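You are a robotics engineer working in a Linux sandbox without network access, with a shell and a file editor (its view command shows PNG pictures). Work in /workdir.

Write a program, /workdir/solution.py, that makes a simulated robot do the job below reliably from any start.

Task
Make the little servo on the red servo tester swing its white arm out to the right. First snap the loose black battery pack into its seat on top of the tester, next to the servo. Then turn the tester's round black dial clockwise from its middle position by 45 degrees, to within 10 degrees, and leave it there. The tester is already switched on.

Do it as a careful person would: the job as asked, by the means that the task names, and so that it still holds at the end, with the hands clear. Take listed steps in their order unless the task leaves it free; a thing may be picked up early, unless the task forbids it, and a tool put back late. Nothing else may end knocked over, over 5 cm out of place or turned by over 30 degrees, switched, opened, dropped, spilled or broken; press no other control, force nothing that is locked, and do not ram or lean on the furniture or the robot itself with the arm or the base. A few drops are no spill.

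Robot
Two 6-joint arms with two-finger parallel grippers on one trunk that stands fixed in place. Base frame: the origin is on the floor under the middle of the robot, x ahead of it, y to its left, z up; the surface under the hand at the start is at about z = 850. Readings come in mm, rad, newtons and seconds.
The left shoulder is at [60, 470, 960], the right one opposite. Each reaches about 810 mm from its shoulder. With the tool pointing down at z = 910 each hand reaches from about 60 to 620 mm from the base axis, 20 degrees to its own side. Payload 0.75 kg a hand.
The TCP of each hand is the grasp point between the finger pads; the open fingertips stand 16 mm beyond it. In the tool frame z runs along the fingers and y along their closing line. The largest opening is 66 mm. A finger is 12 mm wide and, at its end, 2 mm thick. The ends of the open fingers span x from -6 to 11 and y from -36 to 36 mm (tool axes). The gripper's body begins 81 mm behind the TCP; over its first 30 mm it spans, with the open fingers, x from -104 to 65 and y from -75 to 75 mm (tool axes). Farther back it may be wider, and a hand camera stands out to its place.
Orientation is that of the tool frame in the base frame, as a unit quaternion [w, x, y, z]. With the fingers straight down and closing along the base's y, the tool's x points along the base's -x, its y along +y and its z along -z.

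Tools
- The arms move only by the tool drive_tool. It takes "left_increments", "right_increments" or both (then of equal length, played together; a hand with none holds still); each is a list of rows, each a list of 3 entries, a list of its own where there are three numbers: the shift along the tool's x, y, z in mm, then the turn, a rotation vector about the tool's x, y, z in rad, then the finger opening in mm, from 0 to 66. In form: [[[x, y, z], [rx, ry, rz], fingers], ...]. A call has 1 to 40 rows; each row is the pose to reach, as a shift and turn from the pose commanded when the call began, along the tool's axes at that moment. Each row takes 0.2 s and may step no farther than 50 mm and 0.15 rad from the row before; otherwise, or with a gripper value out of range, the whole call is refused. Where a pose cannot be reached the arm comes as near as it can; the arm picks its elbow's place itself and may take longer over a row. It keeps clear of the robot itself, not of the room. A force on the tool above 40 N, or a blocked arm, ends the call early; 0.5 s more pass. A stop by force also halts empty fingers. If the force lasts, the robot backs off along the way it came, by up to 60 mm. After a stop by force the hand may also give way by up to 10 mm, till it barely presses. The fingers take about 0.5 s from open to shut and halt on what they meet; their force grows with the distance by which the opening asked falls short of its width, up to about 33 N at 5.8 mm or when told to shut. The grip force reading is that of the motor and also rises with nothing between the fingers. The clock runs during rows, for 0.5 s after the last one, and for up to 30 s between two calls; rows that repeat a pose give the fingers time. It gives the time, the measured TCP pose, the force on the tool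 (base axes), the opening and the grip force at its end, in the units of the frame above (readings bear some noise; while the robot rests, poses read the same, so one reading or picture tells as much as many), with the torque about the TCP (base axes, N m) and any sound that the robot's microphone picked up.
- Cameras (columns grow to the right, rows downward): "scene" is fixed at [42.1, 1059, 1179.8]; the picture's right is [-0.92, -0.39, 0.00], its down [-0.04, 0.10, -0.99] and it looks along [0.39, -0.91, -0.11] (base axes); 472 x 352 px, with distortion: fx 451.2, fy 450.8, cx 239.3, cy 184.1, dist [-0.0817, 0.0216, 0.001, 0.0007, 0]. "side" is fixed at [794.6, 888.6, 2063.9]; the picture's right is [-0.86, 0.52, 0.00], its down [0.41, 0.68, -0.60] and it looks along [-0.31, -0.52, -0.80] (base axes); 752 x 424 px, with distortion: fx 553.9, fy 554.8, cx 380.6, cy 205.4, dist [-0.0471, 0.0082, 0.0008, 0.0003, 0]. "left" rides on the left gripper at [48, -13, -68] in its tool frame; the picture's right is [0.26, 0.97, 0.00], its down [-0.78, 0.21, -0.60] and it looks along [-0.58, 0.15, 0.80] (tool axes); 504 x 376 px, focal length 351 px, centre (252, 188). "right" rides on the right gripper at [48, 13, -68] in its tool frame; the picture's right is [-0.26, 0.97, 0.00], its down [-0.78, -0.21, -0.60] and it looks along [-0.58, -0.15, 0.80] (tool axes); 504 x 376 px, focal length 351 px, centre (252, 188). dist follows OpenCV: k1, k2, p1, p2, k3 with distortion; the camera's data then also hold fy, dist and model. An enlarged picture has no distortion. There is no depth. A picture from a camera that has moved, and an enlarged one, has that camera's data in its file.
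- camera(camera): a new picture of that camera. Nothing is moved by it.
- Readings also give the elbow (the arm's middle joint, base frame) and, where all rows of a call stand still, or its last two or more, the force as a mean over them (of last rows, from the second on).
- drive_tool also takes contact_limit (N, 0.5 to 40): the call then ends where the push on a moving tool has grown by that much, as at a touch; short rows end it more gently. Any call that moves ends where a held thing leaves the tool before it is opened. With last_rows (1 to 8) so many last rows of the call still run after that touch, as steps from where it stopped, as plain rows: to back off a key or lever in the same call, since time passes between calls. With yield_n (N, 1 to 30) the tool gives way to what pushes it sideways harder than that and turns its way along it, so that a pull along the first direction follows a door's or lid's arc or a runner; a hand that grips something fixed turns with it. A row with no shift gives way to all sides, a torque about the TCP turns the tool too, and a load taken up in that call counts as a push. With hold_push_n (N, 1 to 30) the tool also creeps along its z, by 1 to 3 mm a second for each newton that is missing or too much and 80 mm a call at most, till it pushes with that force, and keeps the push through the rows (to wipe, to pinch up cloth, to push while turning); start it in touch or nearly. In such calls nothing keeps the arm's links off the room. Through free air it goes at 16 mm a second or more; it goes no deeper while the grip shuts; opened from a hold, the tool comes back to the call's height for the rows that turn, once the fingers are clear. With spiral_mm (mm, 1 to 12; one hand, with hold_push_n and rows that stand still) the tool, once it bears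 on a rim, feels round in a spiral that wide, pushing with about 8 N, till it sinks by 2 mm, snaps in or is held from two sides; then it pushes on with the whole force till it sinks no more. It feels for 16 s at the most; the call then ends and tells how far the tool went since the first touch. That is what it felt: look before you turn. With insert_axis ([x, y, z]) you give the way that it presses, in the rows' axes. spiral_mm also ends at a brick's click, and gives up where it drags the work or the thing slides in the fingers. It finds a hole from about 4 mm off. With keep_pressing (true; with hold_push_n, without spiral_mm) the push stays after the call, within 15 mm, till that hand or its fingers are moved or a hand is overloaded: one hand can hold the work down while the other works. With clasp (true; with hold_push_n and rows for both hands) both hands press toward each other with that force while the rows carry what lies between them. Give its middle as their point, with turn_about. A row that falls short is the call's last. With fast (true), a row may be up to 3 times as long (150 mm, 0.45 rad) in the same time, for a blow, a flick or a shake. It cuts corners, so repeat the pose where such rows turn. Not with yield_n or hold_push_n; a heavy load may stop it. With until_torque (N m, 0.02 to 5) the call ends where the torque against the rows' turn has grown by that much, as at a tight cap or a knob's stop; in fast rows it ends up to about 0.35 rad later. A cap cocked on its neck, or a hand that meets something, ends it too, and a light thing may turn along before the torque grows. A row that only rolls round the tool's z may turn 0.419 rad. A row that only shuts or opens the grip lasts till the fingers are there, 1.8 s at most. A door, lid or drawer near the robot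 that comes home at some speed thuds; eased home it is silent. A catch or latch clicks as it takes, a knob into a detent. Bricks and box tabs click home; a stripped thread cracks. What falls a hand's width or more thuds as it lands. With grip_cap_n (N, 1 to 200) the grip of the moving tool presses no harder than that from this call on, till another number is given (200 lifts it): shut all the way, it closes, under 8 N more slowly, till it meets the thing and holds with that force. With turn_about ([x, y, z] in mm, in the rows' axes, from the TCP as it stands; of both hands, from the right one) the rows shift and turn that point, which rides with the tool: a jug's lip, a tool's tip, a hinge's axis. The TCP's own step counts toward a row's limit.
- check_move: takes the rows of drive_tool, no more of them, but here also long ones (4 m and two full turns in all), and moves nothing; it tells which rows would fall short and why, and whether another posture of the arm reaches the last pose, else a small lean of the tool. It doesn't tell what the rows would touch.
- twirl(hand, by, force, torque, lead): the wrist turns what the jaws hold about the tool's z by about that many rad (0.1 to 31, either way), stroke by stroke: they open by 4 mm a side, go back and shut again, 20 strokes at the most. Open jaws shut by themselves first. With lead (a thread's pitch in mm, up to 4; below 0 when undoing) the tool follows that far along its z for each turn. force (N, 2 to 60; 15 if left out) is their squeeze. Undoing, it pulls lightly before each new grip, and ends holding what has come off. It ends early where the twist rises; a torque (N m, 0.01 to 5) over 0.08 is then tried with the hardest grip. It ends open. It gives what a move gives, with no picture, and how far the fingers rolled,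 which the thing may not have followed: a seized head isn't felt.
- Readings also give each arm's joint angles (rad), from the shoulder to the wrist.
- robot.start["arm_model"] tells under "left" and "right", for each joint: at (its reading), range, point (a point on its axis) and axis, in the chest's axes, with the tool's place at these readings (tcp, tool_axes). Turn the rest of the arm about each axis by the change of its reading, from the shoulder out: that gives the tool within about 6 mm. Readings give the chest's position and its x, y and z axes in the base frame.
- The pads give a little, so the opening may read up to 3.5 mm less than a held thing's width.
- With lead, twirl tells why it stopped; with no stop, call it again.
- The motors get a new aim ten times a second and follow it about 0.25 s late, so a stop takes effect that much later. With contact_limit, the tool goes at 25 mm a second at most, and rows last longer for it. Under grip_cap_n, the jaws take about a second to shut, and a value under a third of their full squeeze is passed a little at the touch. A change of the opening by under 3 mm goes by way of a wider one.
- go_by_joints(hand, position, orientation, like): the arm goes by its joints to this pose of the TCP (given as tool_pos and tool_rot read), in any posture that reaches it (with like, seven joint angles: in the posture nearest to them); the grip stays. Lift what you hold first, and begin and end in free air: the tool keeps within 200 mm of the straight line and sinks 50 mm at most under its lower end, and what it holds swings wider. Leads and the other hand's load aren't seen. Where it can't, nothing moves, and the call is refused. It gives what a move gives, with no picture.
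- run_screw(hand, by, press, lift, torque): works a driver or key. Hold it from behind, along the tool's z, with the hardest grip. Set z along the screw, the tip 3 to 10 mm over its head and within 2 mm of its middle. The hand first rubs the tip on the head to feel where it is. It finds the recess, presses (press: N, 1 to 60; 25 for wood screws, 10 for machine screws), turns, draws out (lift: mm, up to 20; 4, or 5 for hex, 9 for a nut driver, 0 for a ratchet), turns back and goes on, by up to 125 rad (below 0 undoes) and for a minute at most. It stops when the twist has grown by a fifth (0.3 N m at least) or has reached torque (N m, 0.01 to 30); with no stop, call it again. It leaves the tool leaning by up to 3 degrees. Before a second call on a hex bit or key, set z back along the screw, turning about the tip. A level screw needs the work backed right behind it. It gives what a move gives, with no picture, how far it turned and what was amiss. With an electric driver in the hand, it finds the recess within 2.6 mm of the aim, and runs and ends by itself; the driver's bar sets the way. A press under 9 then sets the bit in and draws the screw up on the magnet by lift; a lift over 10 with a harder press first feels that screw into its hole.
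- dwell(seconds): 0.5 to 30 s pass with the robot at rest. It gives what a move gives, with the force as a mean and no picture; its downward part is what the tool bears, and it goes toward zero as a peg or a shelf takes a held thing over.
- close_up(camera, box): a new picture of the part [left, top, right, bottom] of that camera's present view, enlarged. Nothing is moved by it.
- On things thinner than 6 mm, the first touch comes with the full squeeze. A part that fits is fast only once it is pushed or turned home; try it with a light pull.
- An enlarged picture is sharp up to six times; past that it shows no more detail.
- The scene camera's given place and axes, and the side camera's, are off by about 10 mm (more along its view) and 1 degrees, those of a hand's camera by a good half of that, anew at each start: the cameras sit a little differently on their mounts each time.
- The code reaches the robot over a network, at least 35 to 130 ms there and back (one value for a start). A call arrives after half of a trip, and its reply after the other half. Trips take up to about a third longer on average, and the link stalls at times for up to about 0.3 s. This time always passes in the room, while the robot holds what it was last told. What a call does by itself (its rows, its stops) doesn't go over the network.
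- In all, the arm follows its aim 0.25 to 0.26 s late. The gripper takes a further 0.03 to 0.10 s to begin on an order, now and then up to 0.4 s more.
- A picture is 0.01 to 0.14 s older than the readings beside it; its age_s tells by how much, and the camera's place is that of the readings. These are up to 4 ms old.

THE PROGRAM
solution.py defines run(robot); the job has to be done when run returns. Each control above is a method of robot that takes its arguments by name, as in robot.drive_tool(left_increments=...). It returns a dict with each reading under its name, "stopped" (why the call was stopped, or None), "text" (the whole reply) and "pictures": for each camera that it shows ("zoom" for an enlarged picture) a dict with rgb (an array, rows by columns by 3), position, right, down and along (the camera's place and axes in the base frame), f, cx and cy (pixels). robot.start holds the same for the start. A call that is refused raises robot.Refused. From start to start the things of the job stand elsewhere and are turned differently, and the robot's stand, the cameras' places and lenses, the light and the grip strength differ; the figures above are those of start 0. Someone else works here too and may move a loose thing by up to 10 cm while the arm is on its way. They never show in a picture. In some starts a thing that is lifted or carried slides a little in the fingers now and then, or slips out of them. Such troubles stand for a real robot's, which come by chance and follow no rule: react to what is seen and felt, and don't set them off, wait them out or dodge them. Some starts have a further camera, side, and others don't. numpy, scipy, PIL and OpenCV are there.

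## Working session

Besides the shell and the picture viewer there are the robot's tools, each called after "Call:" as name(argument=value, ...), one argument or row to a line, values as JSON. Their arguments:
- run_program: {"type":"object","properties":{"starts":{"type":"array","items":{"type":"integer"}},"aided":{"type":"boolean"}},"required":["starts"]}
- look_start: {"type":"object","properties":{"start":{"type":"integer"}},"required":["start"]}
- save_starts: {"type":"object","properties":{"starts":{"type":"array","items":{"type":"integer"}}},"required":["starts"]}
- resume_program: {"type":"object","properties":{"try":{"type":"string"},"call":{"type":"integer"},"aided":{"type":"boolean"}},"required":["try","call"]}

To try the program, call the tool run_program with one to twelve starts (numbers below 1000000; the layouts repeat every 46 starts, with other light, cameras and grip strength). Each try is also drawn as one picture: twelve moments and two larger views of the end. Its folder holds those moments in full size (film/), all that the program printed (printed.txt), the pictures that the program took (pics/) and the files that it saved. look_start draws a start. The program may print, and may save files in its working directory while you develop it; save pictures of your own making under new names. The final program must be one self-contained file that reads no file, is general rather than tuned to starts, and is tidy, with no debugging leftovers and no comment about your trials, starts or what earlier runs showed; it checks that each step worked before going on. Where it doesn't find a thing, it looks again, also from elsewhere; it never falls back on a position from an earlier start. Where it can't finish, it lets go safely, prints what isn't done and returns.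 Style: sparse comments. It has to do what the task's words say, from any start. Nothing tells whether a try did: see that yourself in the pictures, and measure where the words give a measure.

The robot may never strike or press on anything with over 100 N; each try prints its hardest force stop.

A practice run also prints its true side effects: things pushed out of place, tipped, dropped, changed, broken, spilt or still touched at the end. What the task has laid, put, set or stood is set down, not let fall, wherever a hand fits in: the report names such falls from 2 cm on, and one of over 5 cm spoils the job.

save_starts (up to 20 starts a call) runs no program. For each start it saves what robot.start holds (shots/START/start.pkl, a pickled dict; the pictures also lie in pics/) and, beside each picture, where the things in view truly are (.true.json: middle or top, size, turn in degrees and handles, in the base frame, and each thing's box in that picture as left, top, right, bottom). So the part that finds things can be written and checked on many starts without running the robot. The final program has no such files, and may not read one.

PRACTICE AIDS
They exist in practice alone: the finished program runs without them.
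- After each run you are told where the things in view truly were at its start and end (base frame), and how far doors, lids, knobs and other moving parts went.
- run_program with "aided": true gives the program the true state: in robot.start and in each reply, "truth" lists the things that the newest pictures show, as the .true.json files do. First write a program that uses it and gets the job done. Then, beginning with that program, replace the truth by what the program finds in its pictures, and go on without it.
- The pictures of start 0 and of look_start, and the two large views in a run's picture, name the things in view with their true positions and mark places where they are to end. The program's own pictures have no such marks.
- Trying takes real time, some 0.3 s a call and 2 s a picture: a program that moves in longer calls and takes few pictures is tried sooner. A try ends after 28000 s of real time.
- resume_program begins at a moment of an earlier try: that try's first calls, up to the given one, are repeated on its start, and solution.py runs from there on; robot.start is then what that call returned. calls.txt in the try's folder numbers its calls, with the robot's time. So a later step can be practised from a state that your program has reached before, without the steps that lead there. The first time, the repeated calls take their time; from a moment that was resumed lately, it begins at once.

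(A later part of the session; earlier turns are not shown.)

```bash
cd /workdir && sed -n 1,520p solution.py
```

```text
"""Snap the battery pack onto the servo tester, then turn the tester's dial 45 degrees clockwise.

Poses are 4x4 matrices in mm. The tester's frame lies in the middle of its top face and the pack's in its
centre, both with the print upright. The readings are off by an amount that changes with the arm's posture,
so each thing is measured anew by the camera of the hand that is about to touch it.
"""
import itertools
import re
from contextlib import suppress
from functools import lru_cache, partial

import cv2
import numpy as np
from numpy import cos, degrees, inf, pi, radians, sin
from numpy.linalg import inv, norm
from scipy.spatial.transform import Rotation


class Trouble(Exception):
    pass


class OutOfReach(Trouble):
    pass


class NoPlan(Trouble):
    pass


# ---------------------------------------------------------------- geometry

def rotation(axis, angle):
    T = np.tile(np.eye(4), np.shape(angle) + (1, 1))
    i, j = (axis + 1) % 3, (axis + 2) % 3
    T[..., i, i] = T[..., j, j] = cos(angle)
    T[..., j, i], T[..., i, j] = sin(angle), -sin(angle)
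    return T


rx, ry, rz = (partial(rotation, axis) for axis in range(3))


def shift(x=0, y=0, z=0):
    p = np.stack(np.broadcast_arrays(x, y, z), -1)
    T = np.tile(np.eye(4), p.shape[:-1] + (1, 1))
    T[..., :3, 3] = p
    return T


def pose(R, p):
    T = shift(*p)
    T[:3, :3] = R
    return T


def apply(T, X):
    """Points X in the frame that T is given in; many poses give a set of points each."""
    offset = T[..., None, :3, 3] if T.ndim > 2 and np.ndim(X) > 1 else T[..., :3, 3]
    return np.asarray(X, float) @ np.swapaxes(T[..., :3, :3], -1, -2) + offset


def rotvec(T):
    return Rotation.from_matrix(T[:3, :3]).as_rotvec()


def moved(T, x):
    return T @ pose(Rotation.from_rotvec(x[:3]).as_matrix(), x[3:])


def between(A, B, shares):
    D = inv(A) @ B
    return np.array([moved(A, np.r_[rotvec(D), D[:3, 3]] * t) for t in shares])


def apart(A, B):
    return norm(A[:3, 3] - B[:3, 3]), norm(rotvec(inv(A) @ B))


def yaw(T):
    return np.arctan2(T[1, 0] - T[0, 1], T[0, 0] + T[1, 1])


def tilt(T):
    return np.arccos(np.clip(T[2, 2], -1, 1))


def levelling(T, pivot, height):
    """The turn about pivot and the lift that bring T level and to the given height."""
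    axis = np.cross(T[:3, 2], [0, 0, 1])
    C = moved(shift(*pivot), np.r_[axis / np.sinc(tilt(T) / pi), 0, 0, 0]) @ shift(*-pivot)
    return shift(z=height - (C @ T)[2, 3]) @ C


def wrap(a):
    return (a + pi) % (2 * pi) - pi


def product(*ranges):
    return [a.ravel() for a in np.meshgrid(*ranges, indexing="ij")]


def grid(x0, x1, y0, y1, step, z=0.):
    return np.stack(np.meshgrid(np.arange(x0, x1 + 1e-6, step), np.arange(y0, y1 + 1e-6, step), [z]), -1)[:, :, 0]


def lattice(boxes, step):
    """Points that fill the boxes (x0, x1, y0, y1, z0, z1)."""
    return np.vstack([np.transpose(product(*[np.linspace(a, b, int((b - a) / step) + 2) for a, b in box]))
                      for box in np.reshape(boxes, (-1, 3, 2))])


def distance(X, T, boxes):
    """From the points X to the nearest box of a thing at T; negative inside."""
    X = apply(inv(T), X)
    gaps = [np.maximum(box[:, 0] - X, X - box[:, 1]) for box in np.reshape(boxes, (-1, 3, 2))]
    return np.min([norm(np.maximum(g, 0), axis=-1) + np.minimum(g.max(-1), 0) for g in gaps], 0)


# ---------------------------------------------------------------- kinematics

SIDE = {"left": -1, "right": 1}
SHOULDER = {"left": np.array([60, 470, 960.]), "right": np.array([60, -470, 960.])}
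UPPER, UPPER_BEND, FORE, TOOL = np.hypot(59.55, 300), np.arctan2(59.55, 300), 300., 200.
REACH = 602.
LOW = np.array([-3., -1.7, .3, -2.6, .2, -3.035])
HIGH = np.array([3., 1.19, 3., 2.6, 2.15, 3.035])


def forward(hand, q):
    s, q = SIDE[hand], np.moveaxis(q, -1, 0)
    elbow = shift(*SHOULDER[hand]) @ rz(s * q[0]) @ ry(q[1] + UPPER_BEND) @ shift(z=UPPER)
    wrist = elbow @ ry(q[2] - UPPER_BEND - pi / 2) @ shift(FORE)
    return wrist @ rx(s * q[3]) @ ry(q[4]) @ rx(s * q[5]) @ ry(pi / 2) @ shift(z=TOOL)


def wrist_offset(hand, T):
    return apply(T, [0, 0, -TOOL]) - SHOULDER[hand]


def joints(hand, T):
    x, y, z = np.moveaxis(wrist_offset(hand, T), -1, 0)
    c = np.clip((x * x + y * y + z * z - UPPER ** 2 - FORE ** 2) / (2 * UPPER * FORE), -1, 1)
    bend, waist, s = np.arccos(c), np.arctan2(y, x), SIDE[hand]
    upper = np.arctan2(np.hypot(x, y), z) - np.arctan2(FORE * sin(bend), UPPER + FORE * c)
    M = ry(pi / 2 - upper - bend) @ rz(-waist) @ T @ ry(-pi / 2)
    return np.stack([s * waist, upper - UPPER_BEND, bend + UPPER_BEND, s * np.arctan2(M[..., 1, 0], -M[..., 2, 0]),
                     np.arccos(np.clip(M[..., 0, 0], -1, 1)), s * np.arctan2(M[..., 0, 1], M[..., 0, 2])], -1)


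def spare_reach(hand, T):
    return REACH - norm(wrist_offset(hand, T), axis=-1)


def reachable(hand, T):
    """Apart from the narrow gap in the last joint's range."""
    q = joints(hand, T)
    return (spare_reach(hand, T) > 0) & ((q > LOW) & (q < HIGH))[..., :5].all(-1)


def leaning(heading, lean):
    """Tool whose fingers lean from straight down toward heading, on the side that its camera is on."""
    return rz(heading) @ ry(-lean) @ rx(pi)



# ---------------------------------------------------------------- shapes

TABLE, TESTER_TOP = 850., 880.
PACK_BOX = (-22, 22, -24, 24, -15, 15)
FLAT_BOX, STANDING_BOX = (-23, 23, -23, 23, -15, 15), (-15, 15, -23, 23, -23, 23)
SEATED = shift(38, 26, 15)
DIAL_AT, DIAL_TOP, HORN_AT = np.array([-38., -24, 0]), 18., np.array([-28., 26, 42])
CASE = [(-68, 68, -55, 55, -30, 0)]
SERVO = [(-58, -18, 16, 36, 0, 37), (-65, -11, 16, 36, 23, 29)]
# The horn is given room to spare, since only the servo may move it.
HORN, SWUNG_HORN = [(-36, -20, 22, 54, 38, 45), (-32, -24, 18, 57, 38, 45)], [(-24, -2, 27, 56, 38, 45)]
DIAL = [(-50, -26, -36, -12, 0, 18)]
SWITCH, BUTTON, SEAT = [(-3, 15, -42, -14, 0, 8)], [(34, 50, -36, -20, 0, 7)], [(14, 62, 0, 52, 0, 1)]
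TESTER_BOXES = CASE + SERVO + HORN + DIAL + SWITCH + BUTTON

OPEN = 66.
CAMERA_AT = {"left": np.array([47.6, -12.7, -68.1]), "right": np.array([47.6, 12.7, -68.1])}
CAMERA_ALONG = {"left": np.array([-.577, .153, .802]), "right": np.array([-.577, -.153, .802])}
FINGER_LEVELS = np.array([16, 10, 3, -5, -14, -24, -35, -47, -60, -75])
FINGER_SECTIONS = np.transpose([np.interp(-FINGER_LEVELS, [-16, 47, 60], size)
                                for size in ([-2, -27, -24], [9, 28, 24], [2.5, 27, 32])] + [FINGER_LEVELS])
GRIPPER_BODY = [(-28, 28, -75, 75, -110, -75), (-35, 30, -35, 35, -220, -110), (44, 63, -24, 24, -95, -70),
                (-104, -92, -28, 28, -100, -83), (-114, -75, -28, 28, -135, -103), (-75, -35, -28, 28, -135, -105)]


def finger_boxes(width):
    return [(x0, x1, *sorted((s * width / 2, s * (width / 2 + thick))), z0, z1)
            for (x0, x1, thick, z0), z1 in zip(FINGER_SECTIONS[1:], FINGER_LEVELS) for s in (-1, 1)]


@lru_cache
def gripper_points(width):
    fingers = [(x, s * (width / 2 + y), z) for x0, x1, thick, z in FINGER_SECTIONS
               for x in np.linspace(x0, x1, 3) for y in (0, thick) for s in (-1, 1)]
    return np.vstack([fingers, lattice(GRIPPER_BODY[:2], 38), lattice(GRIPPER_BODY[2:], 28)])



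# ---------------------------------------------------------------- pictures

class View:
    """A picture, the pose of its camera and what may hide things in it, as (pose, boxes)."""

    def __init__(self, picture, at, blockers):
        self.at, self.blockers = at, list(blockers)
        self.focal, self.centre = picture["f"], np.array([picture["cx"], picture["cy"]]) - .5
        self.rgb = balanced(np.asarray(picture["rgb"], np.float32))
        self.size = np.array(self.rgb.shape[1::-1])
        r, g, b = self.rgb.transpose(2, 0, 1).copy()
        self.layers = {"red": r, "green": g, "redness": r - (g + b) / 2, "yellowness": g - b}

    def project(self, X, T=np.eye(4)):
        Y = apply(inv(self.at) @ T, X)
        return Y[..., :2] / np.maximum(Y[..., 2:], 1) * self.focal + self.centre

    def shows(self, X, T=np.eye(4), border=2, also=()):
        uv, X = self.project(X, T), apply(T, X)
        ok = ((uv > border) & (uv < self.size - 1 - border)).all(-1)
        for at, boxes in [*self.blockers, *also]:
            ok[ok] = ~hidden(apply(inv(at), X[ok]), apply(inv(at), self.at[:3, 3]), boxes)
        return ok


def balanced(rgb):
    """The picture without its colour cast, which shows in the light and nearly grey parts."""
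    pixels = rgb[::3, ::3].reshape(-1, 3) + 1
    pixels = pixels[(pixels.max(1) < 250) & (pixels.min(1) > .55 * pixels.max(1))]
    if len(pixels) < 100:
        return rgb
    pixels = pixels[pixels[:, 1] >= np.percentile(pixels[:, 1], 60)]
    return rgb / np.median(pixels / pixels[:, 1:2], 0)


def camera_pose(picture, position):
    u, _, v = np.linalg.svd(np.c_[picture["right"], picture["down"], picture["along"]])
    return pose(u @ v, position)


def sample(image, uv):
    flat = np.clip(uv, -9, 9000).astype(np.float32).reshape(len(uv), -1, 2)
    out = cv2.remap(image, flat, None, cv2.INTER_LINEAR, borderMode=cv2.BORDER_REPLICATE)
    return out.reshape(uv.shape[:-1] + image.shape[2:])


def blur(image, sigma):
    return cv2.GaussianBlur(np.asarray(image, np.float32), None, sigma)


def hidden(X, eye, boxes):
    """Points whose line of sight passes through one of the boxes."""
    out = np.zeros(X.shape[:-1], bool)
    ray = eye - X + 1e-9
    for box in np.reshape(boxes, (-1, 3, 2)):
        a, b = (box[:, 0] - X) / ray, (box[:, 1] - X) / ray
        enter, leave = np.minimum(a, b).max(-1), np.maximum(a, b).min(-1)
        out |= (np.maximum(enter, 0) < leave) & (enter < 1)
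    return out


def rectangle(x0, x1, y0, y1, step):
    """Points along its sides, away from the corners, and their outward normals."""
    corners = np.array([[x0, y0], [x1, y0], [x1, y1], [x0, y1], [x0, y0]], float)
    points, normals = [], []
    for a, b in zip(corners, corners[1:]):
        length = norm(b - a)
        n = max(1, int(.75 * length / step))
        points += [(a + b) / 2 + (b - a) / length * step * (k - (n - 1) / 2) for k in range(n)]
        normals += [np.array([b[1] - a[1], a[0] - b[0]]) / length] * n
    return np.array(points), np.array(normals)


def circle(x, y, r, step=1.5):
    a = np.linspace(0, 2 * pi, max(8, int(2 * pi * r / step)), endpoint=False)
    normals = np.c_[cos(a), sin(a)]
    return normals * r + [x, y], normals


class Outlines:
    """Edges of upright parts: (kind, outline, [(height, inset), ...], farthest search in mm)."""

    def __init__(self, parts, solids):
        rings = max(len(part[2]) for part in parts)
        self.points = np.vstack([
            np.stack([np.c_[p - n * inset, np.full(len(p), z)] for z, inset in (profile * rings)[:rings]], 1)
            for _, (p, n), profile, _ in parts])
        self.normals = np.vstack([np.c_[n, np.zeros(len(n))] for _, (_, n), _, _ in parts])
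        self.kinds = np.array([kind for kind, (p, _), _, _ in parts for _ in p])
        self.limits = np.array([limit for _, (p, _), _, limit in parts for _ in p])
        self.solids = solids


EDGE_KINDS = {"dark": ("red", -1, .25), "light": ("green", 1, .2), "red": ("redness", 1, .45),
              "yellow": ("yellowness", 1, .35)}


def find_edges(model, view, T, reach):
    """For each visible edge point: the point, its normal in the picture, the edge's place along it, found."""
    eye = apply(inv(T), view.at[:3, 3])
    along = np.cross([0, 0, 1], model.normals)
    outward = np.cross(along, model.points[:, 0] - eye)
    outward *= np.sign((outward * model.normals).sum(1, keepdims=True))
    X = model.points[np.arange(len(along)), np.einsum("nkj,nj->nk", model.points, outward).argmax(1)]
    seen = view.shows(X, T, 6, [(T, model.solids)])
    if seen.sum() < 6:
        return None
    X, along, kinds, limits = X[seen], along[seen], model.kinds[seen], model.limits[seen]
    uv = view.project(X, T)
    along = view.project(X + along, T) - uv
    normal = np.c_[along[:, 1], -along[:, 0]] / norm(along, axis=1, keepdims=True)
    scale = ((view.project(X + model.normals[seen], T) - uv) * normal).sum(1)
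    normal *= np.sign(scale)[:, None]
    s = np.arange(-np.ceil(reach) - 3, np.ceil(reach) + 3.1, .5)
    lines = (uv[:, None, None] + normal[:, None, None] * s[:, None]
             + along[:, None, None] * np.linspace(-.45, .45, 4)[:, None, None])
    s = s[4:-4]
    offset, found = np.zeros(len(X)), np.zeros(len(X), bool)
    for kind in set(kinds):
        layer, sign, contrast = EDGE_KINDS[kind]
        mine = kinds == kind
        profile = cv2.GaussianBlur(sample(view.layers[layer], lines[mine]).mean(1) * sign, (7, 1), 1.2)
        slope, inner, outer = (profile[:, :-2] - profile[:, 2:])[:, 3:-3], profile[:, :-8], profile[:, 8:]
        step = (inner - outer) / (abs(inner) + abs(outer) + 4)
        limit = np.clip(limits[mine] * abs(scale[mine]), 1.5, reach)[:, None]
        peak = np.pad((slope[:, 1:-1] >= slope[:, :-2]) & (slope[:, 1:-1] > slope[:, 2:]), ((0, 0), (1, 1)))
        peak &= (abs(s) <= limit) & (step > .6 * contrast) & (inner - outer > 3)
        score = peak * np.minimum(step, 2 * contrast) * (1 - .4 * (s / limit) ** 2)
        row, k = np.arange(len(score)), np.clip(score.argmax(1), 1, len(s) - 2)
        a, b, c = slope[row, k - 1], slope[row, k], slope[row, k + 1]
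        offset[mine] = s[k] + .25 * np.clip((a - c) / np.minimum(a - 2 * b + c, -1e-6), -1, 1)
        found[mine] = score[row, k] > 0
    return X, normal, (uv * normal).sum(1) + offset, found


def fit_edges(model, view, guess, reaches, trust=(0,) * 6):
    """Pose that lays the model's edges on the picture's, and for each edge point in view whether it fits."""
    T, nudges = guess, np.diag([1e-4] * 3 + [1e-2] * 3)
    for reach in reaches:
        if (edges := find_edges(model, view, T, reach)) is None:
            return guess, np.zeros(1, bool)
        X, normal, at, found = edges

        def misses(T):
            return (view.project(X, T) * normal).sum(1) - at

        for share in (.5, .35, .25):
            r, D = misses(T), inv(guess) @ T
            J = np.stack([(misses(moved(T, d)) - r) / d.sum() for d in nudges], 1)
            w = found / (1 + (r / max(reach * share, .4)) ** 2) ** 2
            damping = np.diag(np.add([30 * reach ** 2] * 3 + [.01] * 3, trust))
            pull = J.T @ (w * r) + trust * np.r_[rotvec(D), D[:3, 3]]
            T = moved(T, -np.linalg.solve(J.T @ (J * w[:, None]) + damping, pull))
    return T, found & (abs(misses(T)) < .8)


# ---------------------------------------------------------------- seeing the tester

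CELL = 4.
GROUND = grid(240, 860, -640, 640, CELL, TABLE)
FLAT = [(0, 0)]
SEAT_PARTS = [("dark", rectangle(14, 62, 0, 52, 2), FLAT, 99),
              ("light", rectangle(45.3, 50.7, 15.7, 18.3, 1.2), FLAT, 3),
              ("light", rectangle(25, 31, 14.7, 16.05, 2.2), FLAT, 2),
              ("light", rectangle(27.3, 28.7, 12.4, 18.4, 2.2), FLAT, 2),
              *[("yellow", circle(x, 26, 4.45), [(0, 0), (.5, 0)], 3) for x in (28, 48)]]
OTHER_PARTS = [("dark", rectangle(-3, 15, -42, -14, 2), FLAT, 99),
               ("dark", circle(*DIAL_AT[:2], 13.5, 2), [(0, 0), (2, 0), (DIAL_TOP, 2.2)], 99),
               ("dark", circle(-3.6, 44, 4.6, 2.5), FLAT, 99),
               ("red", rectangle(-67.6, 67.6, -54.7, 54.7, 4), [(-24.3, 0), (-3.5, 0), (0, 3.5)], 99),
               ("yellow", circle(42, -28, 7.8), [(0, 0), (5.6, 0), (6.6, 1)], 99),
               ("light", circle(*HORN_AT[:2], 5.5), [(39.3, 0), (42.3, 0)], 4),
               *[("light", circle(x, y, 2.1), [(.3, 0)], 3) for x, y in ((-62, -49), (62, -49), (-62, 49))]]
SOLIDS = [(-58, -18, 16, 36, 0, 36), (-65, -11, 16, 36, 24, 28), (-46, -30, -32, -16, 0, 17), (1, 11, -38, -18, 0, 6)]
BARE_TESTER = Outlines(SEAT_PARTS + OTHER_PARTS, SOLIDS)
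LOADED_TESTER = Outlines(OTHER_PARTS, SOLIDS + [(15, 61, 1, 51, 0, 30)])


@lru_cache
def tester_pattern(turn):
    X = apply(rz(-turn), grid(-104, 104, -104, 104, CELL))
    outside, dark = distance(X, np.eye(4), CASE), distance(X, np.eye(4), SEAT + SERVO + DIAL + SWITCH) <= 0
    return np.where(outside > 0, -outside / 25 * (outside < 20), np.where(dark, -1.5, 1)).astype(np.float32)


def redness(view, X, T=np.eye(4)):
    r, g, _ = np.moveaxis(sample(view.rgb, view.project(X, T)), -1, 0)
    return np.clip(((r - g) / (r + g + 10) - .25) * 8, -1, 1)


def search_tester(view, model, near=None):
    """The tester's pose, anywhere in the view or close to the pose near; or None."""
    X = GROUND + [0, 0, TESTER_TOP - TABLE]
    red = view.shows(X) * redness(view, X)
    turns = radians(np.arange(0, 360, 7.5))
    scores = np.array([cv2.filter2D(red, -1, tester_pattern(turn), borderType=cv2.BORDER_CONSTANT) for turn in turns])
    scores = (scores * (blur(red > 0, 8) > .2)).reshape(len(turns), -1)
    X, best = X.reshape(-1, 3), scores.max(1)
    if near is None:
        peaks = [k for k in np.argsort(-best) if best[k] >= max(best[k - 1], best[k + 1 - len(best)], 1)]
        guesses = [shift(*X[scores[k].argmax()]) @ rz(turns[k]) for k in peaks[:5]]
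    else:
        scores = np.where(norm(X - near[:3, 3], axis=1) < 45, scores, -inf)
        guesses = [near] + [shift(*X[scores[k].argmax()]) @ rz(turns[k])
                            for k in np.argsort(abs(wrap(turns - yaw(near))))[:3]]
    if not guesses:
        return None
    T, _ = max((fit_edges(model, view, T, (16, 12, 9, 6, 4, 2, 2)) for T in guesses),
               key=lambda fit: fit[1].mean() * fit[1].sum())
    T, fits = fit_edges(model, view, T, (6, 4, 2, 2))
    least = 1 if near is None else .35 if apart(T, near)[0] < 8 else .55
    sure = fits.mean() > .42 and fits.sum() > 60 or fits.mean() > least and fits.sum() > 20
    return T if sure and tilt(T) < .25 else None


def red_case_at(view, tester):
    """Whether the picture is red where the case's top should show, and not red around it."""
    X, here = grid(-130, 130, -130, 130, 4).reshape(-1, 3), np.eye(4)
    parts = SEAT + SERVO + DIAL + SWITCH + BUTTON
    top = X[(distance(X - [0, 0, 10], here, CASE) < -5) & (distance(X, here, parts) > 5)]
    for points, hiding, wanted in ((top, SOLIDS, (.5, 1)), (X - [0, 0, 30], [(-76, 76, -63, 63, -30, 0)], (0, .08))):
        seen = view.shows(points, tester, also=[(tester, hiding)])
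        if seen.sum() > 10 and not wanted[0] <= np.mean(redness(view, points, tester)[seen] > 0) <= wanted[1]:
            return False
    return True


def refit_tester(view, tester):
    """The tester's pose, checked against the little that shows past the held pack; None where it has gone."""
    guesses = tester @ shift([0, 4, -4, 0, 0], [0, 0, 0, 4, -4])
    T, fits = max((fit_edges(BARE_TESTER, view, T, (9, 6, 4, 2, 2), (1e6, 1e6, 2e4, 3, 3, 100)) for T in guesses),
                  key=lambda fit: fit[1].sum())
    if fits.mean() > .4:
        return T if fits.sum() > 20 and apart(T @ SEATED, tester @ SEATED)[0] > 2.5 else tester
    return tester if (fits.mean() > .25 or len(fits) <= 25) and red_case_at(view, tester) else None


def seat_is_bare(view, tester):
    r, g, b = sample(view.rgb, view.project(grid(23, 53, 21, 31, 1), tester)).T
    return np.mean((g > 1.5 * b + 3) & (g > .5 * r)) > .04


def read_dial(view, tester):
    """Clockwise angle of the dial's white mark from the middle position, or None."""
    angles, step = radians(np.arange(-120, 120)), .2
    X = apply(rz(-angles), grid(-3.6, 3.6, 3.2, 8.8, step).reshape(-1, 3)).reshape(len(angles), -1, 37, 3)
    top = tester @ shift(*DIAL_AT[:2], DIAL_TOP)
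    light = np.log(sample(view.layers["green"], view.project(X, top)) + 5)
    ridge = light[..., 7:-7] - np.maximum(light[..., :-14], light[..., 14:])
    ridge = np.minimum(ridge[..., :-2], np.minimum(ridge[..., 1:-1], ridge[..., 2:]))
    score = (ridge.mean(1) + np.percentile(ridge, 20, axis=1)).max(1) / 2
    if score.max() < .25 or not view.shows(X[score.argmax(), :, 18], top).all():
        return None
    return np.average(angles, weights=np.maximum(score - .85 * score.max(), 0))


def bare_ground(view, things):
    """For each cell of the table: 1 where it is bare, -1 where something lies, 0 where it isn't seen."""
    light, unit = np.log(view.rgb + 8), view.focal / (view.at[2, 3] - TABLE)
    kernel = np.ones((int(4 * unit) * 2 + 1,) * 2, np.uint8)
    green = blur(light[..., 1], .7)
    thin = np.maximum(*(cv2.morphologyEx(green, op, kernel) for op in (cv2.MORPH_BLACKHAT, cv2.MORPH_TOPHAT)))
    hue = blur(light[..., ::2] - light[..., 1:2], 1)
    uv, seen = view.project(GROUND), view.shows(GROUND, border=6, also=things)
    seen = cv2.erode(seen.astype(np.uint8), np.ones((5, 5))) > 0
    if not seen.any():
        return seen * 0
    hue = norm(hue - np.median(sample(hue, uv)[seen], 0), axis=-1)
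    odd = (thin > .3) | (hue > .4) | (green < np.percentile(sample(green, uv)[seen], 75) - 1.5)
    return seen * np.where(sample(cv2.dilate(np.float32(odd), np.ones((3, 3))), uv) > .5, -1, 1)


# ---------------------------------------------------------------- seeing the pack

LETTER_STROKES = [
    (-16.49, 5.62, -16.27, 10.29, -14.33, 5.68, -12.32, 10.27, -12.19, 5.57), (-10.59, 8.48, -9.65, 9.12, -8.44, 8.77,
    -7.99, 5.33), (-8.64, 7.49, -10.5, 7.27, -10.85, 5.91, -9.77, 5.32, -8.31, 6.2), (-6.53, 8.86, -6.57, 5.5),
    (-6.58, 8.44, -5.4, 8.97), (-4.18, 8.83, -4.2, 5.53), (-4.2, 8.46, -3.04, 8.96), (-0.91, 8.99, -1.84, 8.31, -1.87,
    6.08, -0.68, 5.24, 0.73, 5.92, 0.76, 8.33, -0.22, 9.01), (1.7, 8.85, 2.75, 5.31, 3.99, 8.9, 5.15, 5.31, 6.26,
    8.82), (6.94, 8.82, 8.31, 5.24, 9.73, 8.8), (11.85, 8.92, 10.85, 8.26, 10.78, 6.05, 11.94, 5.15, 13.37, 5.78,
    13.48, 8.12, 12.61, 8.88), (14.99, 10.12, 14.97, 5.38), (16.67, 9.56, 16.59, 5.49, 17.31, 5.24), (16.18, 8.75,
    17.29, 8.77), (-15.14, -0.04, -12.68, -0.09, -12.12, 1.28, -12.75, 2.02, -15.08, 2.12, -15.09, -2.37, -12.47,
    -2.27, -11.82, -1.26, -12.76, 0.14), (-10.79, -2.4, -8.78, 2.31, -6.84, -2.43), (-10.05, -0.9, -7.71, -0.91),
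    (-6.61, 2.03, 1.38, 1.97), (-4.86, 2.07, -4.87, -2.45), (-0.38, 1.99, -0.41, -2.49), (5.85, 1.95, 2.72, 1.97, 2.7,
    -2.47, 5.98, -2.5), (2.64, -0.19, 5.62, -0.21), (7.41, -2.54, 7.42, 1.96, 10.23, 1.85, 10.96, 0.89, 10.37, -0.36,
    7.48, -0.53), (9.4, -0.44, 10.85, -2.6), (12.21, 1.97, 13.95, -0.73, 15.72, 1.94), (13.94, -0.54, 13.94, -2.59),
    (-5.42, -10.29, -5.45, -5.64, -7.87, -9.19, -4.7, -9.27), (-3.28, -9.97, -3.32, -10.35), (-0.92, -8.06, -1.66,
    -6.72, -0.93, -5.72, 0.54, -5.81, 1.08, -6.95, 0.51, -7.69, -1.69, -8.55, -1.38, -10.3, 0.53, -10.43, 1.2, -9.18,
    0.36, -7.81), (4.22, -5.85, 6.16, -10.55, 8.14, -5.88)]
SIGN_BOXES = [(-10, -18.23, 2.61, .64), (-10, -18.23, .64, 2.61), (10, -16.99, 2.37, 1.16)]
LABEL_STEP = .25
LABEL_GRID = grid(-19, 19, -22.5, 13, LABEL_STEP, PACK_BOX[5])


def draw_label(X):
    """The white print on the pack's top, 0 to 1, at the points X."""
    xy = X[..., :2]
    gap = np.min([(abs(xy - box[:2]) - box[2:]).max(-1) for box in SIGN_BOXES], 0)
    for stroke in LETTER_STROKES:
        corners = np.reshape(stroke, (-1, 2))
        for a, b in zip(corners, corners[1:]):
            t = np.clip((xy - a) @ (b - a) / ((b - a) @ (b - a)), 0, 1)
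            gap = np.minimum(gap, norm(xy - a - t[..., None] * (b - a), axis=-1) - .4)
    return np.clip(.5 - gap / .3, 0, 1).astype(np.float32)


LABEL = draw_label(LABEL_GRID)


def contrast_of(image, sigma, step=LABEL_STEP):
    a = blur(image, sigma / step)
    a = a - blur(a, 2.5 / step)
    return a / np.sqrt(blur(a * a, 4 / step) + .02 * (a * a).mean() + 1e-9)


def fit_label(view, T):
```

```bash
cd /workdir && sed -n 520,1000p solution.py
```

```text
def fit_label(view, T):
    """Pose that lays the pack's print on the picture, and how well the two agree, up to 1."""
    X = LABEL_GRID
    for sigma in (1.2, 1, .8, .6, .5, .4, .3, .3, .3):
        seen = view.shows(X[::4, ::4], T).repeat(4, 0).repeat(4, 1)[:X.shape[0], :X.shape[1]]
        if seen.mean() < .4:
            return T, 0
        have, want = contrast_of(sample(view.layers["green"], view.project(X, T)), sigma), contrast_of(LABEL, sigma)
        gy, gx = np.gradient((have + want) / 2, LABEL_STEP)
        ray = X - apply(inv(T), view.at[:3, 3])
        g = np.stack([gx, gy, -(gx * ray[..., 0] + gy * ray[..., 1]) / ray[..., 2]], -1)
        J, r = np.concatenate([np.cross(X - [0, 0, PACK_BOX[5]], g), g], -1)[seen], (have - want)[seen]
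        w = 1 / (1 + blur((have - want) ** 2, 8)[seen] / .5)
        damping = np.diag([1e5 * sigma ** 4] * 3 + [1] * 3)
        x = -np.linalg.solve(J.T @ (J * w[:, None]) + damping, J.T @ (w * r))
        T = moved(T @ shift(z=PACK_BOX[5]), x) @ shift(z=-PACK_BOX[5])
    return T, np.corrcoef(have[seen], want[seen])[0, 1]


def search_label(view, poses, radius):
    """The pack within radius of one of the poses, or None."""
    want = contrast_of(cv2.resize(blur(LABEL, 2), (39, 36), interpolation=cv2.INTER_AREA), .6, 1)
    X = grid(-19 - radius, 19 + radius, -22.25 - radius, 12.75 + radius, 1, PACK_BOX[5])
    poses = np.reshape(poses, (-1, 4, 4))
    image = blur(view.layers["green"], .4 * view.focal / apart(view.at, poses[0])[0])
    guesses = []
    for T in poses:
        score = cv2.matchTemplate(contrast_of(sample(image, view.project(X, T)), .6, 1), want, cv2.TM_CCOEFF_NORMED)
        _, best, _, (x, y) = cv2.minMaxLoc(score)
        guesses.append((best, T @ shift(x - radius, y - radius)))
    for _, T in sorted(guesses, key=lambda guess: -guess[0])[:3]:
        T, match = fit_label(view, T)
        if match > .7:
            return T
    return None


def variants(view, T, lifts, turns):
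    """The pose T, nearer to the camera by each of the lifts and turned by each of the turns in degrees."""
    lift, turn = product(lifts, radians(turns))
    toward = view.at[:3, 3] - T[:3, 3]
    return shift(*np.outer(toward / norm(toward), lift)) @ T @ rz(turn)


def box_scores(view, layers, T, box):
    """How well a black box at each of the poses T explains the picture, up to 1."""
    rim, normal = rectangle(*box[:4], 4)
    eye = apply(inv(T), view.at[:3, 3])
    z = np.where(eye[:, :2] @ normal.T > (rim * normal).sum(1), box[4], box[5])
    gap = max(2, 3 * norm(eye[0]) / view.focal)
    outer, inner = (np.dstack([np.broadcast_to(rim + out * normal, z.shape + (2,)), z]) for out in (gap, -gap))
    top = grid(-.8, .8, -.8, .8, .4, 1).reshape(-1, 3) * box[1::2]
    outer, inner, top = (sample(layers, view.project(X, T)) for X in (outer, inner, top))
    step = np.clip((outer - inner)[..., 0] / .45, -.5, 1) * (outer[..., 2] > .9) * (inner[..., 2] > .9)
    inside = np.hstack([top, inner])[..., 0]
    bright = np.clip((inside - np.minimum(np.median(inside, 1, keepdims=True) + .2, 0)) / .3, 0, 1).mean(1)
    return step.mean(1) - bright - 2 * top[..., 1].mean(1)


def near_to(T, radius):
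    return lambda X: norm((X - T[:3, 3])[..., :2], axis=-1) < radius


def search_box(view, level, things, allowed, boxes=(FLAT_BOX, STANDING_BOX), guess=None):
    """Pose, box and score of a black thing of the pack's size that rests at that level, or None."""
    X = GROUND + [0, 0, level - TABLE + 25]
    uv, seen = view.project(X), view.shows(X, also=things)
    if not seen.any():
        return None
    light = np.log(blur(view.rgb, .7) + 6)
    light -= np.percentile(sample(light, uv)[seen], 85, axis=0)
    rows, columns = np.mgrid[:view.size[1]:4, :view.size[0]:4]
    rays = np.dstack([(np.dstack([columns, rows]) - view.centre) / view.focal, np.ones(rows.shape)])
    clear = cv2.resize(np.float32(view.shows(300 * rays, view.at)), view.size)
    colour = np.clip(4 * np.ptp(blur(light, 1), axis=2) - 1.4, 0, 1)
    kernel = np.ones((int(4 * view.focal / (view.at[2, 3] - level)) * 2 + 1,) * 2)
    unprinted = cv2.morphologyEx(light.max(2), cv2.MORPH_OPEN, kernel)
    layers = np.float32(np.dstack([unprinted + 1.1, colour, clear]))
    dark = seen & (sample(layers, uv)[..., 0] < 0)
    blobs = (blur(dark, 3) - .7 * blur(dark, 9)) * allowed(X)
    peaks = (blobs == cv2.dilate(blobs, np.ones((7, 7)))) & (blobs > .1)
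    found = []
    for at, box in itertools.product(X[peaks][np.argsort(-blobs[peaks])[:6]], boxes):
        T = shift(at[0], at[1], level + box[5])
        for steps, turns in ((np.arange(-15, 16, 3), range(0, 180, 10)), (np.arange(-2, 2.1, .8), range(-6, 7, 2))):
            x, y, turn = product(steps, steps, radians(turns))
            tries = shift(x, y) @ T @ rz(turn)
            scores = box_scores(view, layers, tries, box) * allowed(tries[:, :3, 3])
            k = np.argmax(scores + (0 if guess is None else .2 * (tries[:, :3, 0] @ guess[:3, 0]) ** 2))
            T = tries[k]
        found.append((T, box, scores[k]))
    return max((box for box in found if box[2] > .5), key=lambda box: box[2], default=None)


# ---------------------------------------------------------------- seeing the fingers

FINGER_OUTLINE = np.array([[-11.5, 35.5, -14], [-1.6, 33, 16], [8.8, 33, 16], [14.6, 46.9, -14]])


def fingers_offset(view, tool, image):
    """Where the open fingertips appear in the image, relative to where they should."""
    t = np.linspace(.12, .88, 10)[:, None]
    sides = [(a * [1, s, 1], b * [1, s, 1]) for s in (1, -1) for a, b in zip(FINGER_OUTLINE, FINGER_OUTLINE[1:])]
    X = np.vstack([a + t * (b - a) for a, b in sides])
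    along = np.repeat([(b - a) / norm(b - a) for a, b in sides], len(t), 0)
    uv = view.project(X, tool)
    along = view.project(X + along, tool) - uv
    normal = (np.c_[along[:, 1], -along[:, 0]] / norm(along, axis=1, keepdims=True)).reshape(2, -1, 2)
    uv = uv.reshape(normal.shape)
    normal = (normal * np.sign(((uv - uv.mean(1, keepdims=True)) * normal).sum((1, 2), keepdims=True))).reshape(-1, 2)
    best = np.zeros(3)
    for step, count, gap in ((1.5, 12, 6), (.5, 4, 3), (.15, 4, 1.5)):
        tries = best + step * np.transpose(product(*[range(-count, count + 1)] * 3))
        uv = view.project(X + tries[:, None], tool)
        scores = np.clip(sample(image, uv + gap * normal) - sample(image, uv - gap * normal), -1, gap ** .5 / 2).mean(1)
        best = tries[scores.argmax()]
    return best


# ---------------------------------------------------------------- planning

PADS = shift(-3, 0, -8)
LOOK_FROM = 50.
PACK_OPENING, DIAL_OPENING = 60., 38.
SHALLOW, HEADINGS, LEANS = product([0, 1], np.arange(4) * pi / 2, radians(np.arange(-18, 43, 6)))
GRASPS = shift(z=8 * SHALLOW) @ leaning(HEADINGS, LEANS) @ PADS
TIPPED = rz(HEADINGS) @ ry(pi / 2) @ rz(-HEADINGS) @ GRASPS
DIAL_STEP = radians(5)
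DIAL_GRIPS = shift(*DIAL_AT[:2], 18.5) @ leaning(*product(np.arange(72) * DIAL_STEP, radians(range(-18, 49, 6)))) @ PADS
# The tester is slid by its servo, by the seated pack or by a push on a wall: the fingers' place, heading and opening.
HANDLES = np.array([(-51, 26, 29, 0, 50), (-38, 26, 29, -90, OPEN), (-38, 26, 29, 90, OPEN),
                    *[(38, 26, 15, heading, PACK_OPENING) for heading in (0, 90, 180, 270)],
                    (-78, 0, -9, 0, OPEN), (0, -65, -9, 90, OPEN), (78, 0, -9, 180, OPEN), (0, 65, -9, 270, OPEN)])
HANDLE, ASKEW, HANDLE_LEAN = product(range(len(HANDLES)), radians(np.arange(-30, 31, 7.5)), radians(range(12, 55, 6)))
BY_PACK, BY_WALL = np.isin(HANDLE, range(3, 7)), HANDLE > 6
HANDLE_AT, SLIDE_OPENINGS = shift(*HANDLES[HANDLE, :3].T) @ rz(radians(HANDLES[HANDLE, 3])), HANDLES[HANDLE, 4]
SLIDE_GRIPS = HANDLE_AT @ shift(-9 * BY_WALL) @ leaning(ASKEW, HANDLE_LEAN) @ PADS
# Unless the servo is gripped lengthwise, the fingers turn the tester square to them.
SLIDE_HOLDS = HANDLE_AT @ leaning(ASKEW * np.isin(HANDLE, (1, 2)), HANDLE_LEAN) @ PADS
VIEW_TOOLS = leaning(*product(radians(np.arange(0, 360, 15)), radians(np.arange(-12, 73, 6))))
SPOTS = grid(340, 540, -400, 320, 40, TABLE).reshape(-1, 3)


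def lean_of(T):
    return np.arcsin(np.clip(T[..., 2, 0], -1, 1))


def backed(T, far):
    """The tool drawn back along its fingers, but more upward where these lean far; its camera stays on the spot."""
    lean = lean_of(T)
    aside = np.maximum(lean - np.clip(lean, -radians(20), radians(20)), .3 if far > LOOK_FROM else -1)
    return T @ shift(far * sin(aside), 0, -far * cos(aside))


def pulled_in(hand, T, spare=12):
    """The pose, moved toward the shoulder as far as is needed to reach it with so much to spare."""
    offset = wrist_offset(hand, T)
    return shift(*offset * min((REACH - spare) / norm(offset) - 1, 0)) @ T


def clearance(T, things, points):
    """Of points on the tool from the table and the (pose, boxes) things, less an allowance for unknown tilt."""
    X = apply(T, points)
    gap = np.min([X[..., 2] - TABLE] + [distance(X, at, boxes) for at, boxes in things], 0)
    return (gap - .05 * np.maximum(norm(points, axis=1) - 30, 0)).min(-1)


def room_cost(T, things, width):
    room = np.minimum(*(clearance(U, things, gripper_points(width)) for U in (T, backed(T, 20))))
    return np.where(room > 2, np.maximum(4.5 - room, 0) / 2, inf)


def arm_cost(hand, T, margin):
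    """How awkward it is to come up to each of the tool poses; infinite where it can't be done."""
    cost = np.full(T.shape[:-2], inf)
    near = spare_reach(hand, T) > margin
    T = T[near]
    steps = np.stack([T, shift(z=15) @ T, backed(T, LOOK_FROM)])
    q, spare = joints(hand, steps), spare_reach(hand, steps).min(0)
    roll, bend = abs(q[0, :, 5]), q[..., 4].min(0)
    ok = reachable(hand, steps).all(0) & (spare > margin) & (bend > .3 + .005 * margin) & (roll < 3.2 - .01 * margin)
    cost[near] = np.where(ok, np.maximum(30 - spare, 0) / 12 + 3 * np.maximum(roll - 2.7, 0)
                          + 3 * np.maximum(.7 - bend, 0) + 1.5 * abs(lean_of(T) - radians(22)), inf)
    return cost


def both_hands(cost, *arguments):
    return np.stack([cost(hand, *arguments) for hand in SIDE])


def cheapest(costs):
    """Hand and further indices of the least of costs[hand, ...], or None."""
    h, *rest = np.unravel_index(costs.argmin(), costs.shape)
    return (list(SIDE)[h], *rest) if costs.min() < inf else None


def grasp_room(pack, things):
    return room_cost(pack @ GRASPS, things, PACK_OPENING) + 4 * SHALLOW


def grasps_like(k, costs):
    """Costs that prefer the k-th of GRASPS and rule out those from another side."""
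    return np.where((HEADINGS == HEADINGS[k]) & (costs < inf), 10 * abs(LEANS - LEANS[k]) + 4 * SHALLOW, inf)


LEVEL = shift(z=TESTER_TOP)
SEAT_ROOM = grasp_room(LEVEL @ SEATED, [(LEVEL, TESTER_BOXES)])
DIAL_ROOM = room_cost(LEVEL @ DIAL_GRIPS, [(LEVEL, CASE + SERVO + HORN + SWUNG_HORN + SWITCH + BUTTON),
                                           (LEVEL @ SEATED, [PACK_BOX])], DIAL_OPENING)


def seat_costs(hand, tester, margin):
    return SEAT_ROOM + arm_cost(hand, tester @ SEATED @ GRASPS, margin)


def stroke_costs(hand, tester, angle, margin):
    """For each number of steps toward turning the dial by angle, and each of DIAL_GRIPS to begin with."""
    T = tester @ DIAL_GRIPS
    roll = joints(hand, T)[:, 5].reshape(72, -1)
    worst = cost = np.where(abs(roll) < HIGH[5], (DIAL_ROOM + arm_cost(hand, T, margin)).reshape(72, -1), inf)
    steps, costs = int(np.ceil(abs(angle) / DIAL_STEP - .01)), []
    for k in range(1, steps + 1):
        roll_then, cost_then = (np.roll(a, -k * int(np.sign(angle)), 0) for a in (roll, cost))
        worst = np.where(abs(roll_then - roll) < pi, np.maximum(worst, cost_then), inf)
        costs.append(worst.ravel() + 2 * (steps / k - 1) + (k < steps))
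    return np.array(costs)


def seat_in_reach(tester, margin):
    return both_hands(seat_costs, tester, margin).min() < 4


def dial_in_reach(tester, margin):
    return both_hands(stroke_costs, tester, radians(15), margin)[:, -1].min() < 4


def displacement(move):
    """Above 1 where the tester would count as out of place."""
    turn = np.arctan2(move[..., 1, 0], move[..., 0, 0])
    return np.maximum(norm(move[..., :2, 3], axis=-1) / 41, abs(turn) / radians(25))


def nearer_places(tester, home, seated, margin):
    """Places for the tester at which what is left to do is within reach, the least changed first."""
    x, y, turn = product(np.arange(-130, 31, 10), np.arange(-100, 101, 10), radians(np.arange(-49, 50, 7)))
    places = shift(x, y) @ home @ rz(turn)
    change = displacement(inv(home) @ places) + displacement(inv(tester) @ places) / 2
    places = places[np.argsort(change + np.hypot(x, y) / 300 + abs(turn) / 3)]
    usable = SEATED @ GRASPS[(SEAT_ROOM < 4) & (LEANS > .4)]
    for some in np.array_split(places, 30):
        near = seated | (both_hands(arm_cost, some[:, None] @ usable, margin).min((0, 2)) < 3)
        near &= np.min([norm(apply(some, DIAL_AT) - at, axis=1) for at in SHOULDER.values()], 0) < 730
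        yield from (T for T in some[near] if (seated or seat_in_reach(T, margin)) and dial_in_reach(T, margin))


def ways_back(tester, home):
    """Places between the two, the nearest to home first."""
    far, aside, turn = product(np.linspace(0, 1, 7), np.linspace(-.4, .4, 5), np.linspace(0, 1, 7))
    (x, y), now = (tester - home)[:2, 3], inv(home) @ tester
    places = shift(far * x - aside * y, far * y + aside * x) @ home @ rz(turn * yaw(now))
    left = displacement(inv(home) @ places)
    order = np.argsort(left + (far + abs(aside) + turn) / 20)
    return places[order[left[order] < .9 * displacement(now)]]


def handle_costs(tester, things, by_pack):
    cost = np.select([BY_PACK & (not by_pack), BY_WALL & (ASKEW != 0), BY_PACK | BY_WALL], [inf, inf, 1.])
    for width in set(SLIDE_OPENINGS):
        cost[SLIDE_OPENINGS == width] += room_cost(tester @ SLIDE_GRIPS[SLIDE_OPENINGS == width], things, width)
    return cost


def can_push(move):
    """For each handle, whether the force that this move takes acts on its wall between the fingertips."""
    ahead, aside, _ = (inv(HANDLE_AT @ rz(yaw(move) / 2))[:, :3, :3] @ move[:3, 3]).T
    moment = 48 ** 2 * yaw(move) + (norm(HANDLE_AT[:, :2, 3], axis=1) - 10) * aside
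    return (abs(aside) < .4 * ahead) & (abs(moment) < 28 * ahead)


def slide_costs(hand, tester, move, margin):
    """For each of SLIDE_GRIPS, of sliding the tester by move."""
    start, way = tester @ SLIDE_GRIPS, between(tester, tester @ move, (.4, .7, 1))[:, None] @ SLIDE_HOLDS
    beyond = np.maximum(abs(np.unwrap(joints(hand, np.array([start, *way]))[..., 5], axis=0)[-1]) - HIGH[5], 0)
    cost = arm_cost(hand, start, margin) + arm_cost(hand, way[-1], 0) / 2 + 5 * abs(ASKEW) + 10 * beyond
    return np.where((beyond < .2) & reachable(hand, way).all(0) & (can_push(move) | ~BY_WALL), cost, inf)


def in_the_way(obstacles, tester, goal):
    least = np.minimum(distance(obstacles, tester, CASE) - 3, 10)
    return np.any([distance(obstacles, T, CASE) < least for T in between(tester, goal, np.linspace(.2, 1, 5))], 0)


def plan_set_down(spots, height, near, picks, holds, wishes, things, margin):
    """Hand, index of the hold and a place for the pack from which it can be picked again as wished."""
    k, turn = product(np.arange(len(spots)), radians(np.arange(0, 360, 15)))
    places = shift(spots[k, 0], spots[k, 1], TABLE + height) @ rz(turn)

    def costs_at(at, offered, grasps, exact):
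        out = np.full((2, len(at), len(grasps)), inf)
        for h, hand in enumerate(SIDE):
            ks = np.flatnonzero(offered[h] < inf)
            T = at[:, None] @ grasps[ks]
            cost = arm_cost(hand, T, margin) + offered[h, ks]
            if exact:
                cost[cost < inf] += room_cost(T[cost < inf], things, PACK_OPENING)
            out[h][:, ks] = cost
        return out

    def totals(at, exact):
        onward = 0 if wishes is None else costs_at(at, wishes, GRASPS, exact).min((0, 2))
        return costs_at(at, picks, holds, exact) + (onward + norm(at[:, :2, 3] - near[:2, 3], axis=1) / 200)[:, None]

    rough = totals(places, False).min((0, 2))
    order = np.argsort(rough)[:np.sum(rough < inf)]
    for first in range(0, len(order), 12):
        at = places[order[first:first + 12]]
        if best := cheapest(totals(at, True)):
            return best[0], best[2], at[best[1]]
    return None


def view_poses(hand, target, far):
    return shift(*target) @ VIEW_TOOLS @ shift(*-(CAMERA_AT[hand] + far * CAMERA_ALONG[hand]))


def view_costs(hand, target, direction, far):
    """Of each of view_poses, for looking along direction."""
    T = view_poses(hand, target, far)
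    q = joints(hand, T)
    askew = np.arccos(np.clip(T[:, :3, :3] @ CAMERA_ALONG[hand] @ direction, -1, 1))
    ok = reachable(hand, T) & (spare_reach(hand, T) > 10) & (abs(q[:, 5]) < 2.95) & (q[:, 4] > .35)
    ok &= (askew < radians(45)) & (T[:, 2, 3] > TABLE + 135) & (T[:, 0, 3] > 250)
    return np.where(ok, 6 * askew, inf)


# ---------------------------------------------------------------- the arms

PARKED = {hand: shift(300, -450 * side, 1150) @ leaning(pi, 0) for hand, side in SIDE.items()}
STIFFNESS = np.array([130, 170, 150, 37, 37, 9]) * 1000.
USUAL_LAG = np.array([[.003, .054, .015, .005, .005, .004], [-.003, .007, -.001, -.003, -.001, -.004]])
LEVERS = np.array([600, 600, 450, 300, 300, 250])
LIFTS = (0, 15, 30, 45, 60, 75, 90, 110, 140, 190)
DETOURS = [shift(-160 * cos(a), 160 * sin(a)) for a in radians(range(-100, 101, 25))]


class Link:
    """Calls the robot's controls and listens for the pack snapping in or popping out."""

    def __init__(self, robot):
        self.robot, self.snapped = robot, False

    def call(self, control, **arguments):
        try:
            reply = getattr(self.robot, control)(**arguments)
        except self.robot.Refused as refusal:
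            raise Trouble(refusal) from None
        for sound in re.findall("snap|pop", str(reply.get("heard"))):
            self.snapped = sound == "snap"
        return reply


class Arm:
    """One arm. Friction and weight leave each joint off its aim by a lag that depends on the way it last moved."""

    def __init__(self, link, hand):
        self.link, self.hand = link, hand
        self.lag = USUAL_LAG.copy()
        self.camera_at, self.finger_images = CAMERA_AT[hand], []
        self.opening, self.held = OPEN, None
        self.goal, self.failed = None, []
        self.read(link.robot.start)
        self.first_view = self.view_of(link.robot.start, [])
        self.aim_anew()

    def read(self, reply):
        h = self.hand
        self.tool = pose(Rotation.from_quat(np.roll(reply[h + "_tool_rot"], -1)).as_matrix(), reply[h + "_tool_pos"])
        self.q, self.width, self.squeeze = joints(h, self.tool), reply[h + "_width"], reply[h + "_grasp_force"]

    def aim_anew(self):
        """Aims the arm at where it stands; the robot's own aim is unknown at first and after an overload."""
        self.aim = self.command(self.q, 0)
        orientation = np.roll(Rotation.from_matrix(self.aim[:3, :3]).as_quat(), 1)
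        with suppress(Trouble):
            self.read(self.link.call("go_by_joints", hand=self.hand, position=self.aim[:3, 3].tolist(),
                                     orientation=orientation.tolist(), like=np.insert(self.q, 2, 0).tolist()))

    def load(self, q):
        reach = norm(wrist_offset(self.hand, forward(self.hand, q))[..., :2], axis=-1, keepdims=True)
        return np.where([0, 1, 1, 0, 0, 0], reach / 550, 1)

    def command(self, q, way):
        lag = np.where(way > 0, self.lag[1], np.where(way < 0, self.lag[0], self.lag.mean(0)))
        return forward(self.hand, np.clip(q - lag * self.load(q), LOW, HIGH + .012))

    def angles(self, poses, roll, slack=4):
        """Joint angles along the poses, the last joint going on from roll as far as it can."""
        q = joints(self.hand, np.array(poses))
        q[:, 5] = np.unwrap(np.r_[roll, q[:, 5]])[1:]
        q = np.clip(q, LOW, HIGH)
        if norm((forward(self.hand, q) - poses)[:, :3, 3], axis=1).max() > slack:
            raise OutOfReach(f"a pose is out of the {self.hand} arm's reach")
        return q

    def drive(self, aims, **options):
        """Commands the poses in turn; tells why it was stopped, if it was."""
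        path = [self.aim]
        for aim in aims:
            far, turn = apart(path[-1], aim)
            n = int(max(far / 48, turn / .14)) + 1
            path += list(between(path[-1], aim, np.arange(1, n + 1) / n))
        for k in range(1, len(path), 40):
            rows = [[D[:3, 3].tolist(), rotvec(D).tolist(), self.opening] for D in inv(self.aim) @ path[k:k + 40]]
            reply = self.link.call("drive_tool", **{self.hand + "_increments": rows}, **options)
            self.aim = path[k:k + 40][-1]
            self.read(reply)
            if stopped := reply.get("stopped"):
                self.aim_anew()
            if self.held is not None and (self.squeeze < 8 or self.width < 24):
                self.held = None
                raise Trouble("the pack slipped out of the fingers")
            if stopped:
                return stopped
        return None

    def play(self, qs, free=True):
        """Moves through the joint angles; in free air the lags are learnt from where it ends."""
        for again in (True, True, False):
            if self.held is not None and self.link.snapped:
                return
            qs = np.vstack([self.q, qs])
            if stopped := self.drive(self.command(qs[1:], np.diff(qs, axis=0))):
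                # On a stretched arm the joints' friction alone may read as 40 N.
                stretched = "force" in stopped and spare_reach(self.hand, self.tool) < 60
                if not (stretched and free and again):
                    raise (OutOfReach if stretched else Trouble)(stopped)
                qs = qs[1 + norm((qs[1:] - self.q) * LEVERS, axis=1).argmin():]
            elif free and apart(self.tool, forward(self.hand, qs[-1]))[0] > 18:
                self.aim_anew()
                if not again:
                    raise Trouble(f"the {self.hand} arm fell short")
                qs = np.linspace(self.q, qs[-1], 7)[1:]
            else:
                break
        if free:
            late, last = qs[-1] - qs[-5:][0], qs[-1] - qs[-2]
            for j in np.flatnonzero((abs(late) > .006) & (late * last > 0)):
                self.lag[int(late[j] > 0), j] += .4 * (self.q[j] - qs[-1, j])
            self.lag = np.clip(self.lag, USUAL_LAG - .02, USUAL_LAG + .02)

    def line(self, goal, free=True):
        far, turn = apart(self.tool, goal)
        n = int(max(far, 150 * turn) / 7) + 3
        shares = np.r_[.04, 1 - (1 - np.arange(1, n + 1) / n) ** 1.6]
        self.follow(between(self.tool, goal, shares), free)

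    def follow(self, poses, free):
        self.play(self.angles(poses, self.q[5]), free)

    def travel(self, goal, things, room, then=None):
        """Goes by the lowest way that leaves room; the wrist arrives ready to go on to the pose then."""
        points = gripper_points(round(self.width))
        if self.held is not None:
            points = np.vstack([points, apply(self.held, lattice([(-24, 24, -24, 24, -15, 15)], 12))])
        ends = np.array([self.tool, pulled_in(self.hand, goal)])
        last = self.angles(ends[1:], joints(self.hand, goal if then is None else then)[5], 25)[0]
        detours = [] if self.held is None else sorted(DETOURS @ ends[1], key=lambda T: apart(T, ends[0])[0])
        ways = [(lift, via) for lift in LIFTS for via in [ends[1]] + detours * (lift > 40)]
        for share, (lift, via) in itertools.product((1, .6), ways):
            tops = [pulled_in(self.hand, shift(z=max(ends[:, 2, 3].min() + lift - T[2, 3], 0)) @ T)
                    for T in (ends[0], via, ends[1])]
            corners = [self.q, *self.angles(tops[:1], self.q[5], inf), *self.angles(tops[1:], last[5], inf), last]
            qs = [self.q]
            for a, b in zip(corners, corners[1:]):
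                qs += list(np.linspace(a, b, int(np.ceil(norm((b - a) * LEVERS) / 32 - .01)) + 1)[1:])
            path = forward(self.hand, np.array(qs))
            gaps = clearance(path, things, points)
            gone = np.r_[0, np.cumsum(norm(np.diff(qs, axis=0) * LEVERS, axis=1))]
            wanted = np.minimum(gaps[0] + gone / 8, gaps[-1] + (gone[-1] - gone) / 8).clip(max=room)
            if (gaps > np.minimum(wanted, share * wanted) - 2).all():
                before = qs[max(len(qs) - 2, 0)]
```

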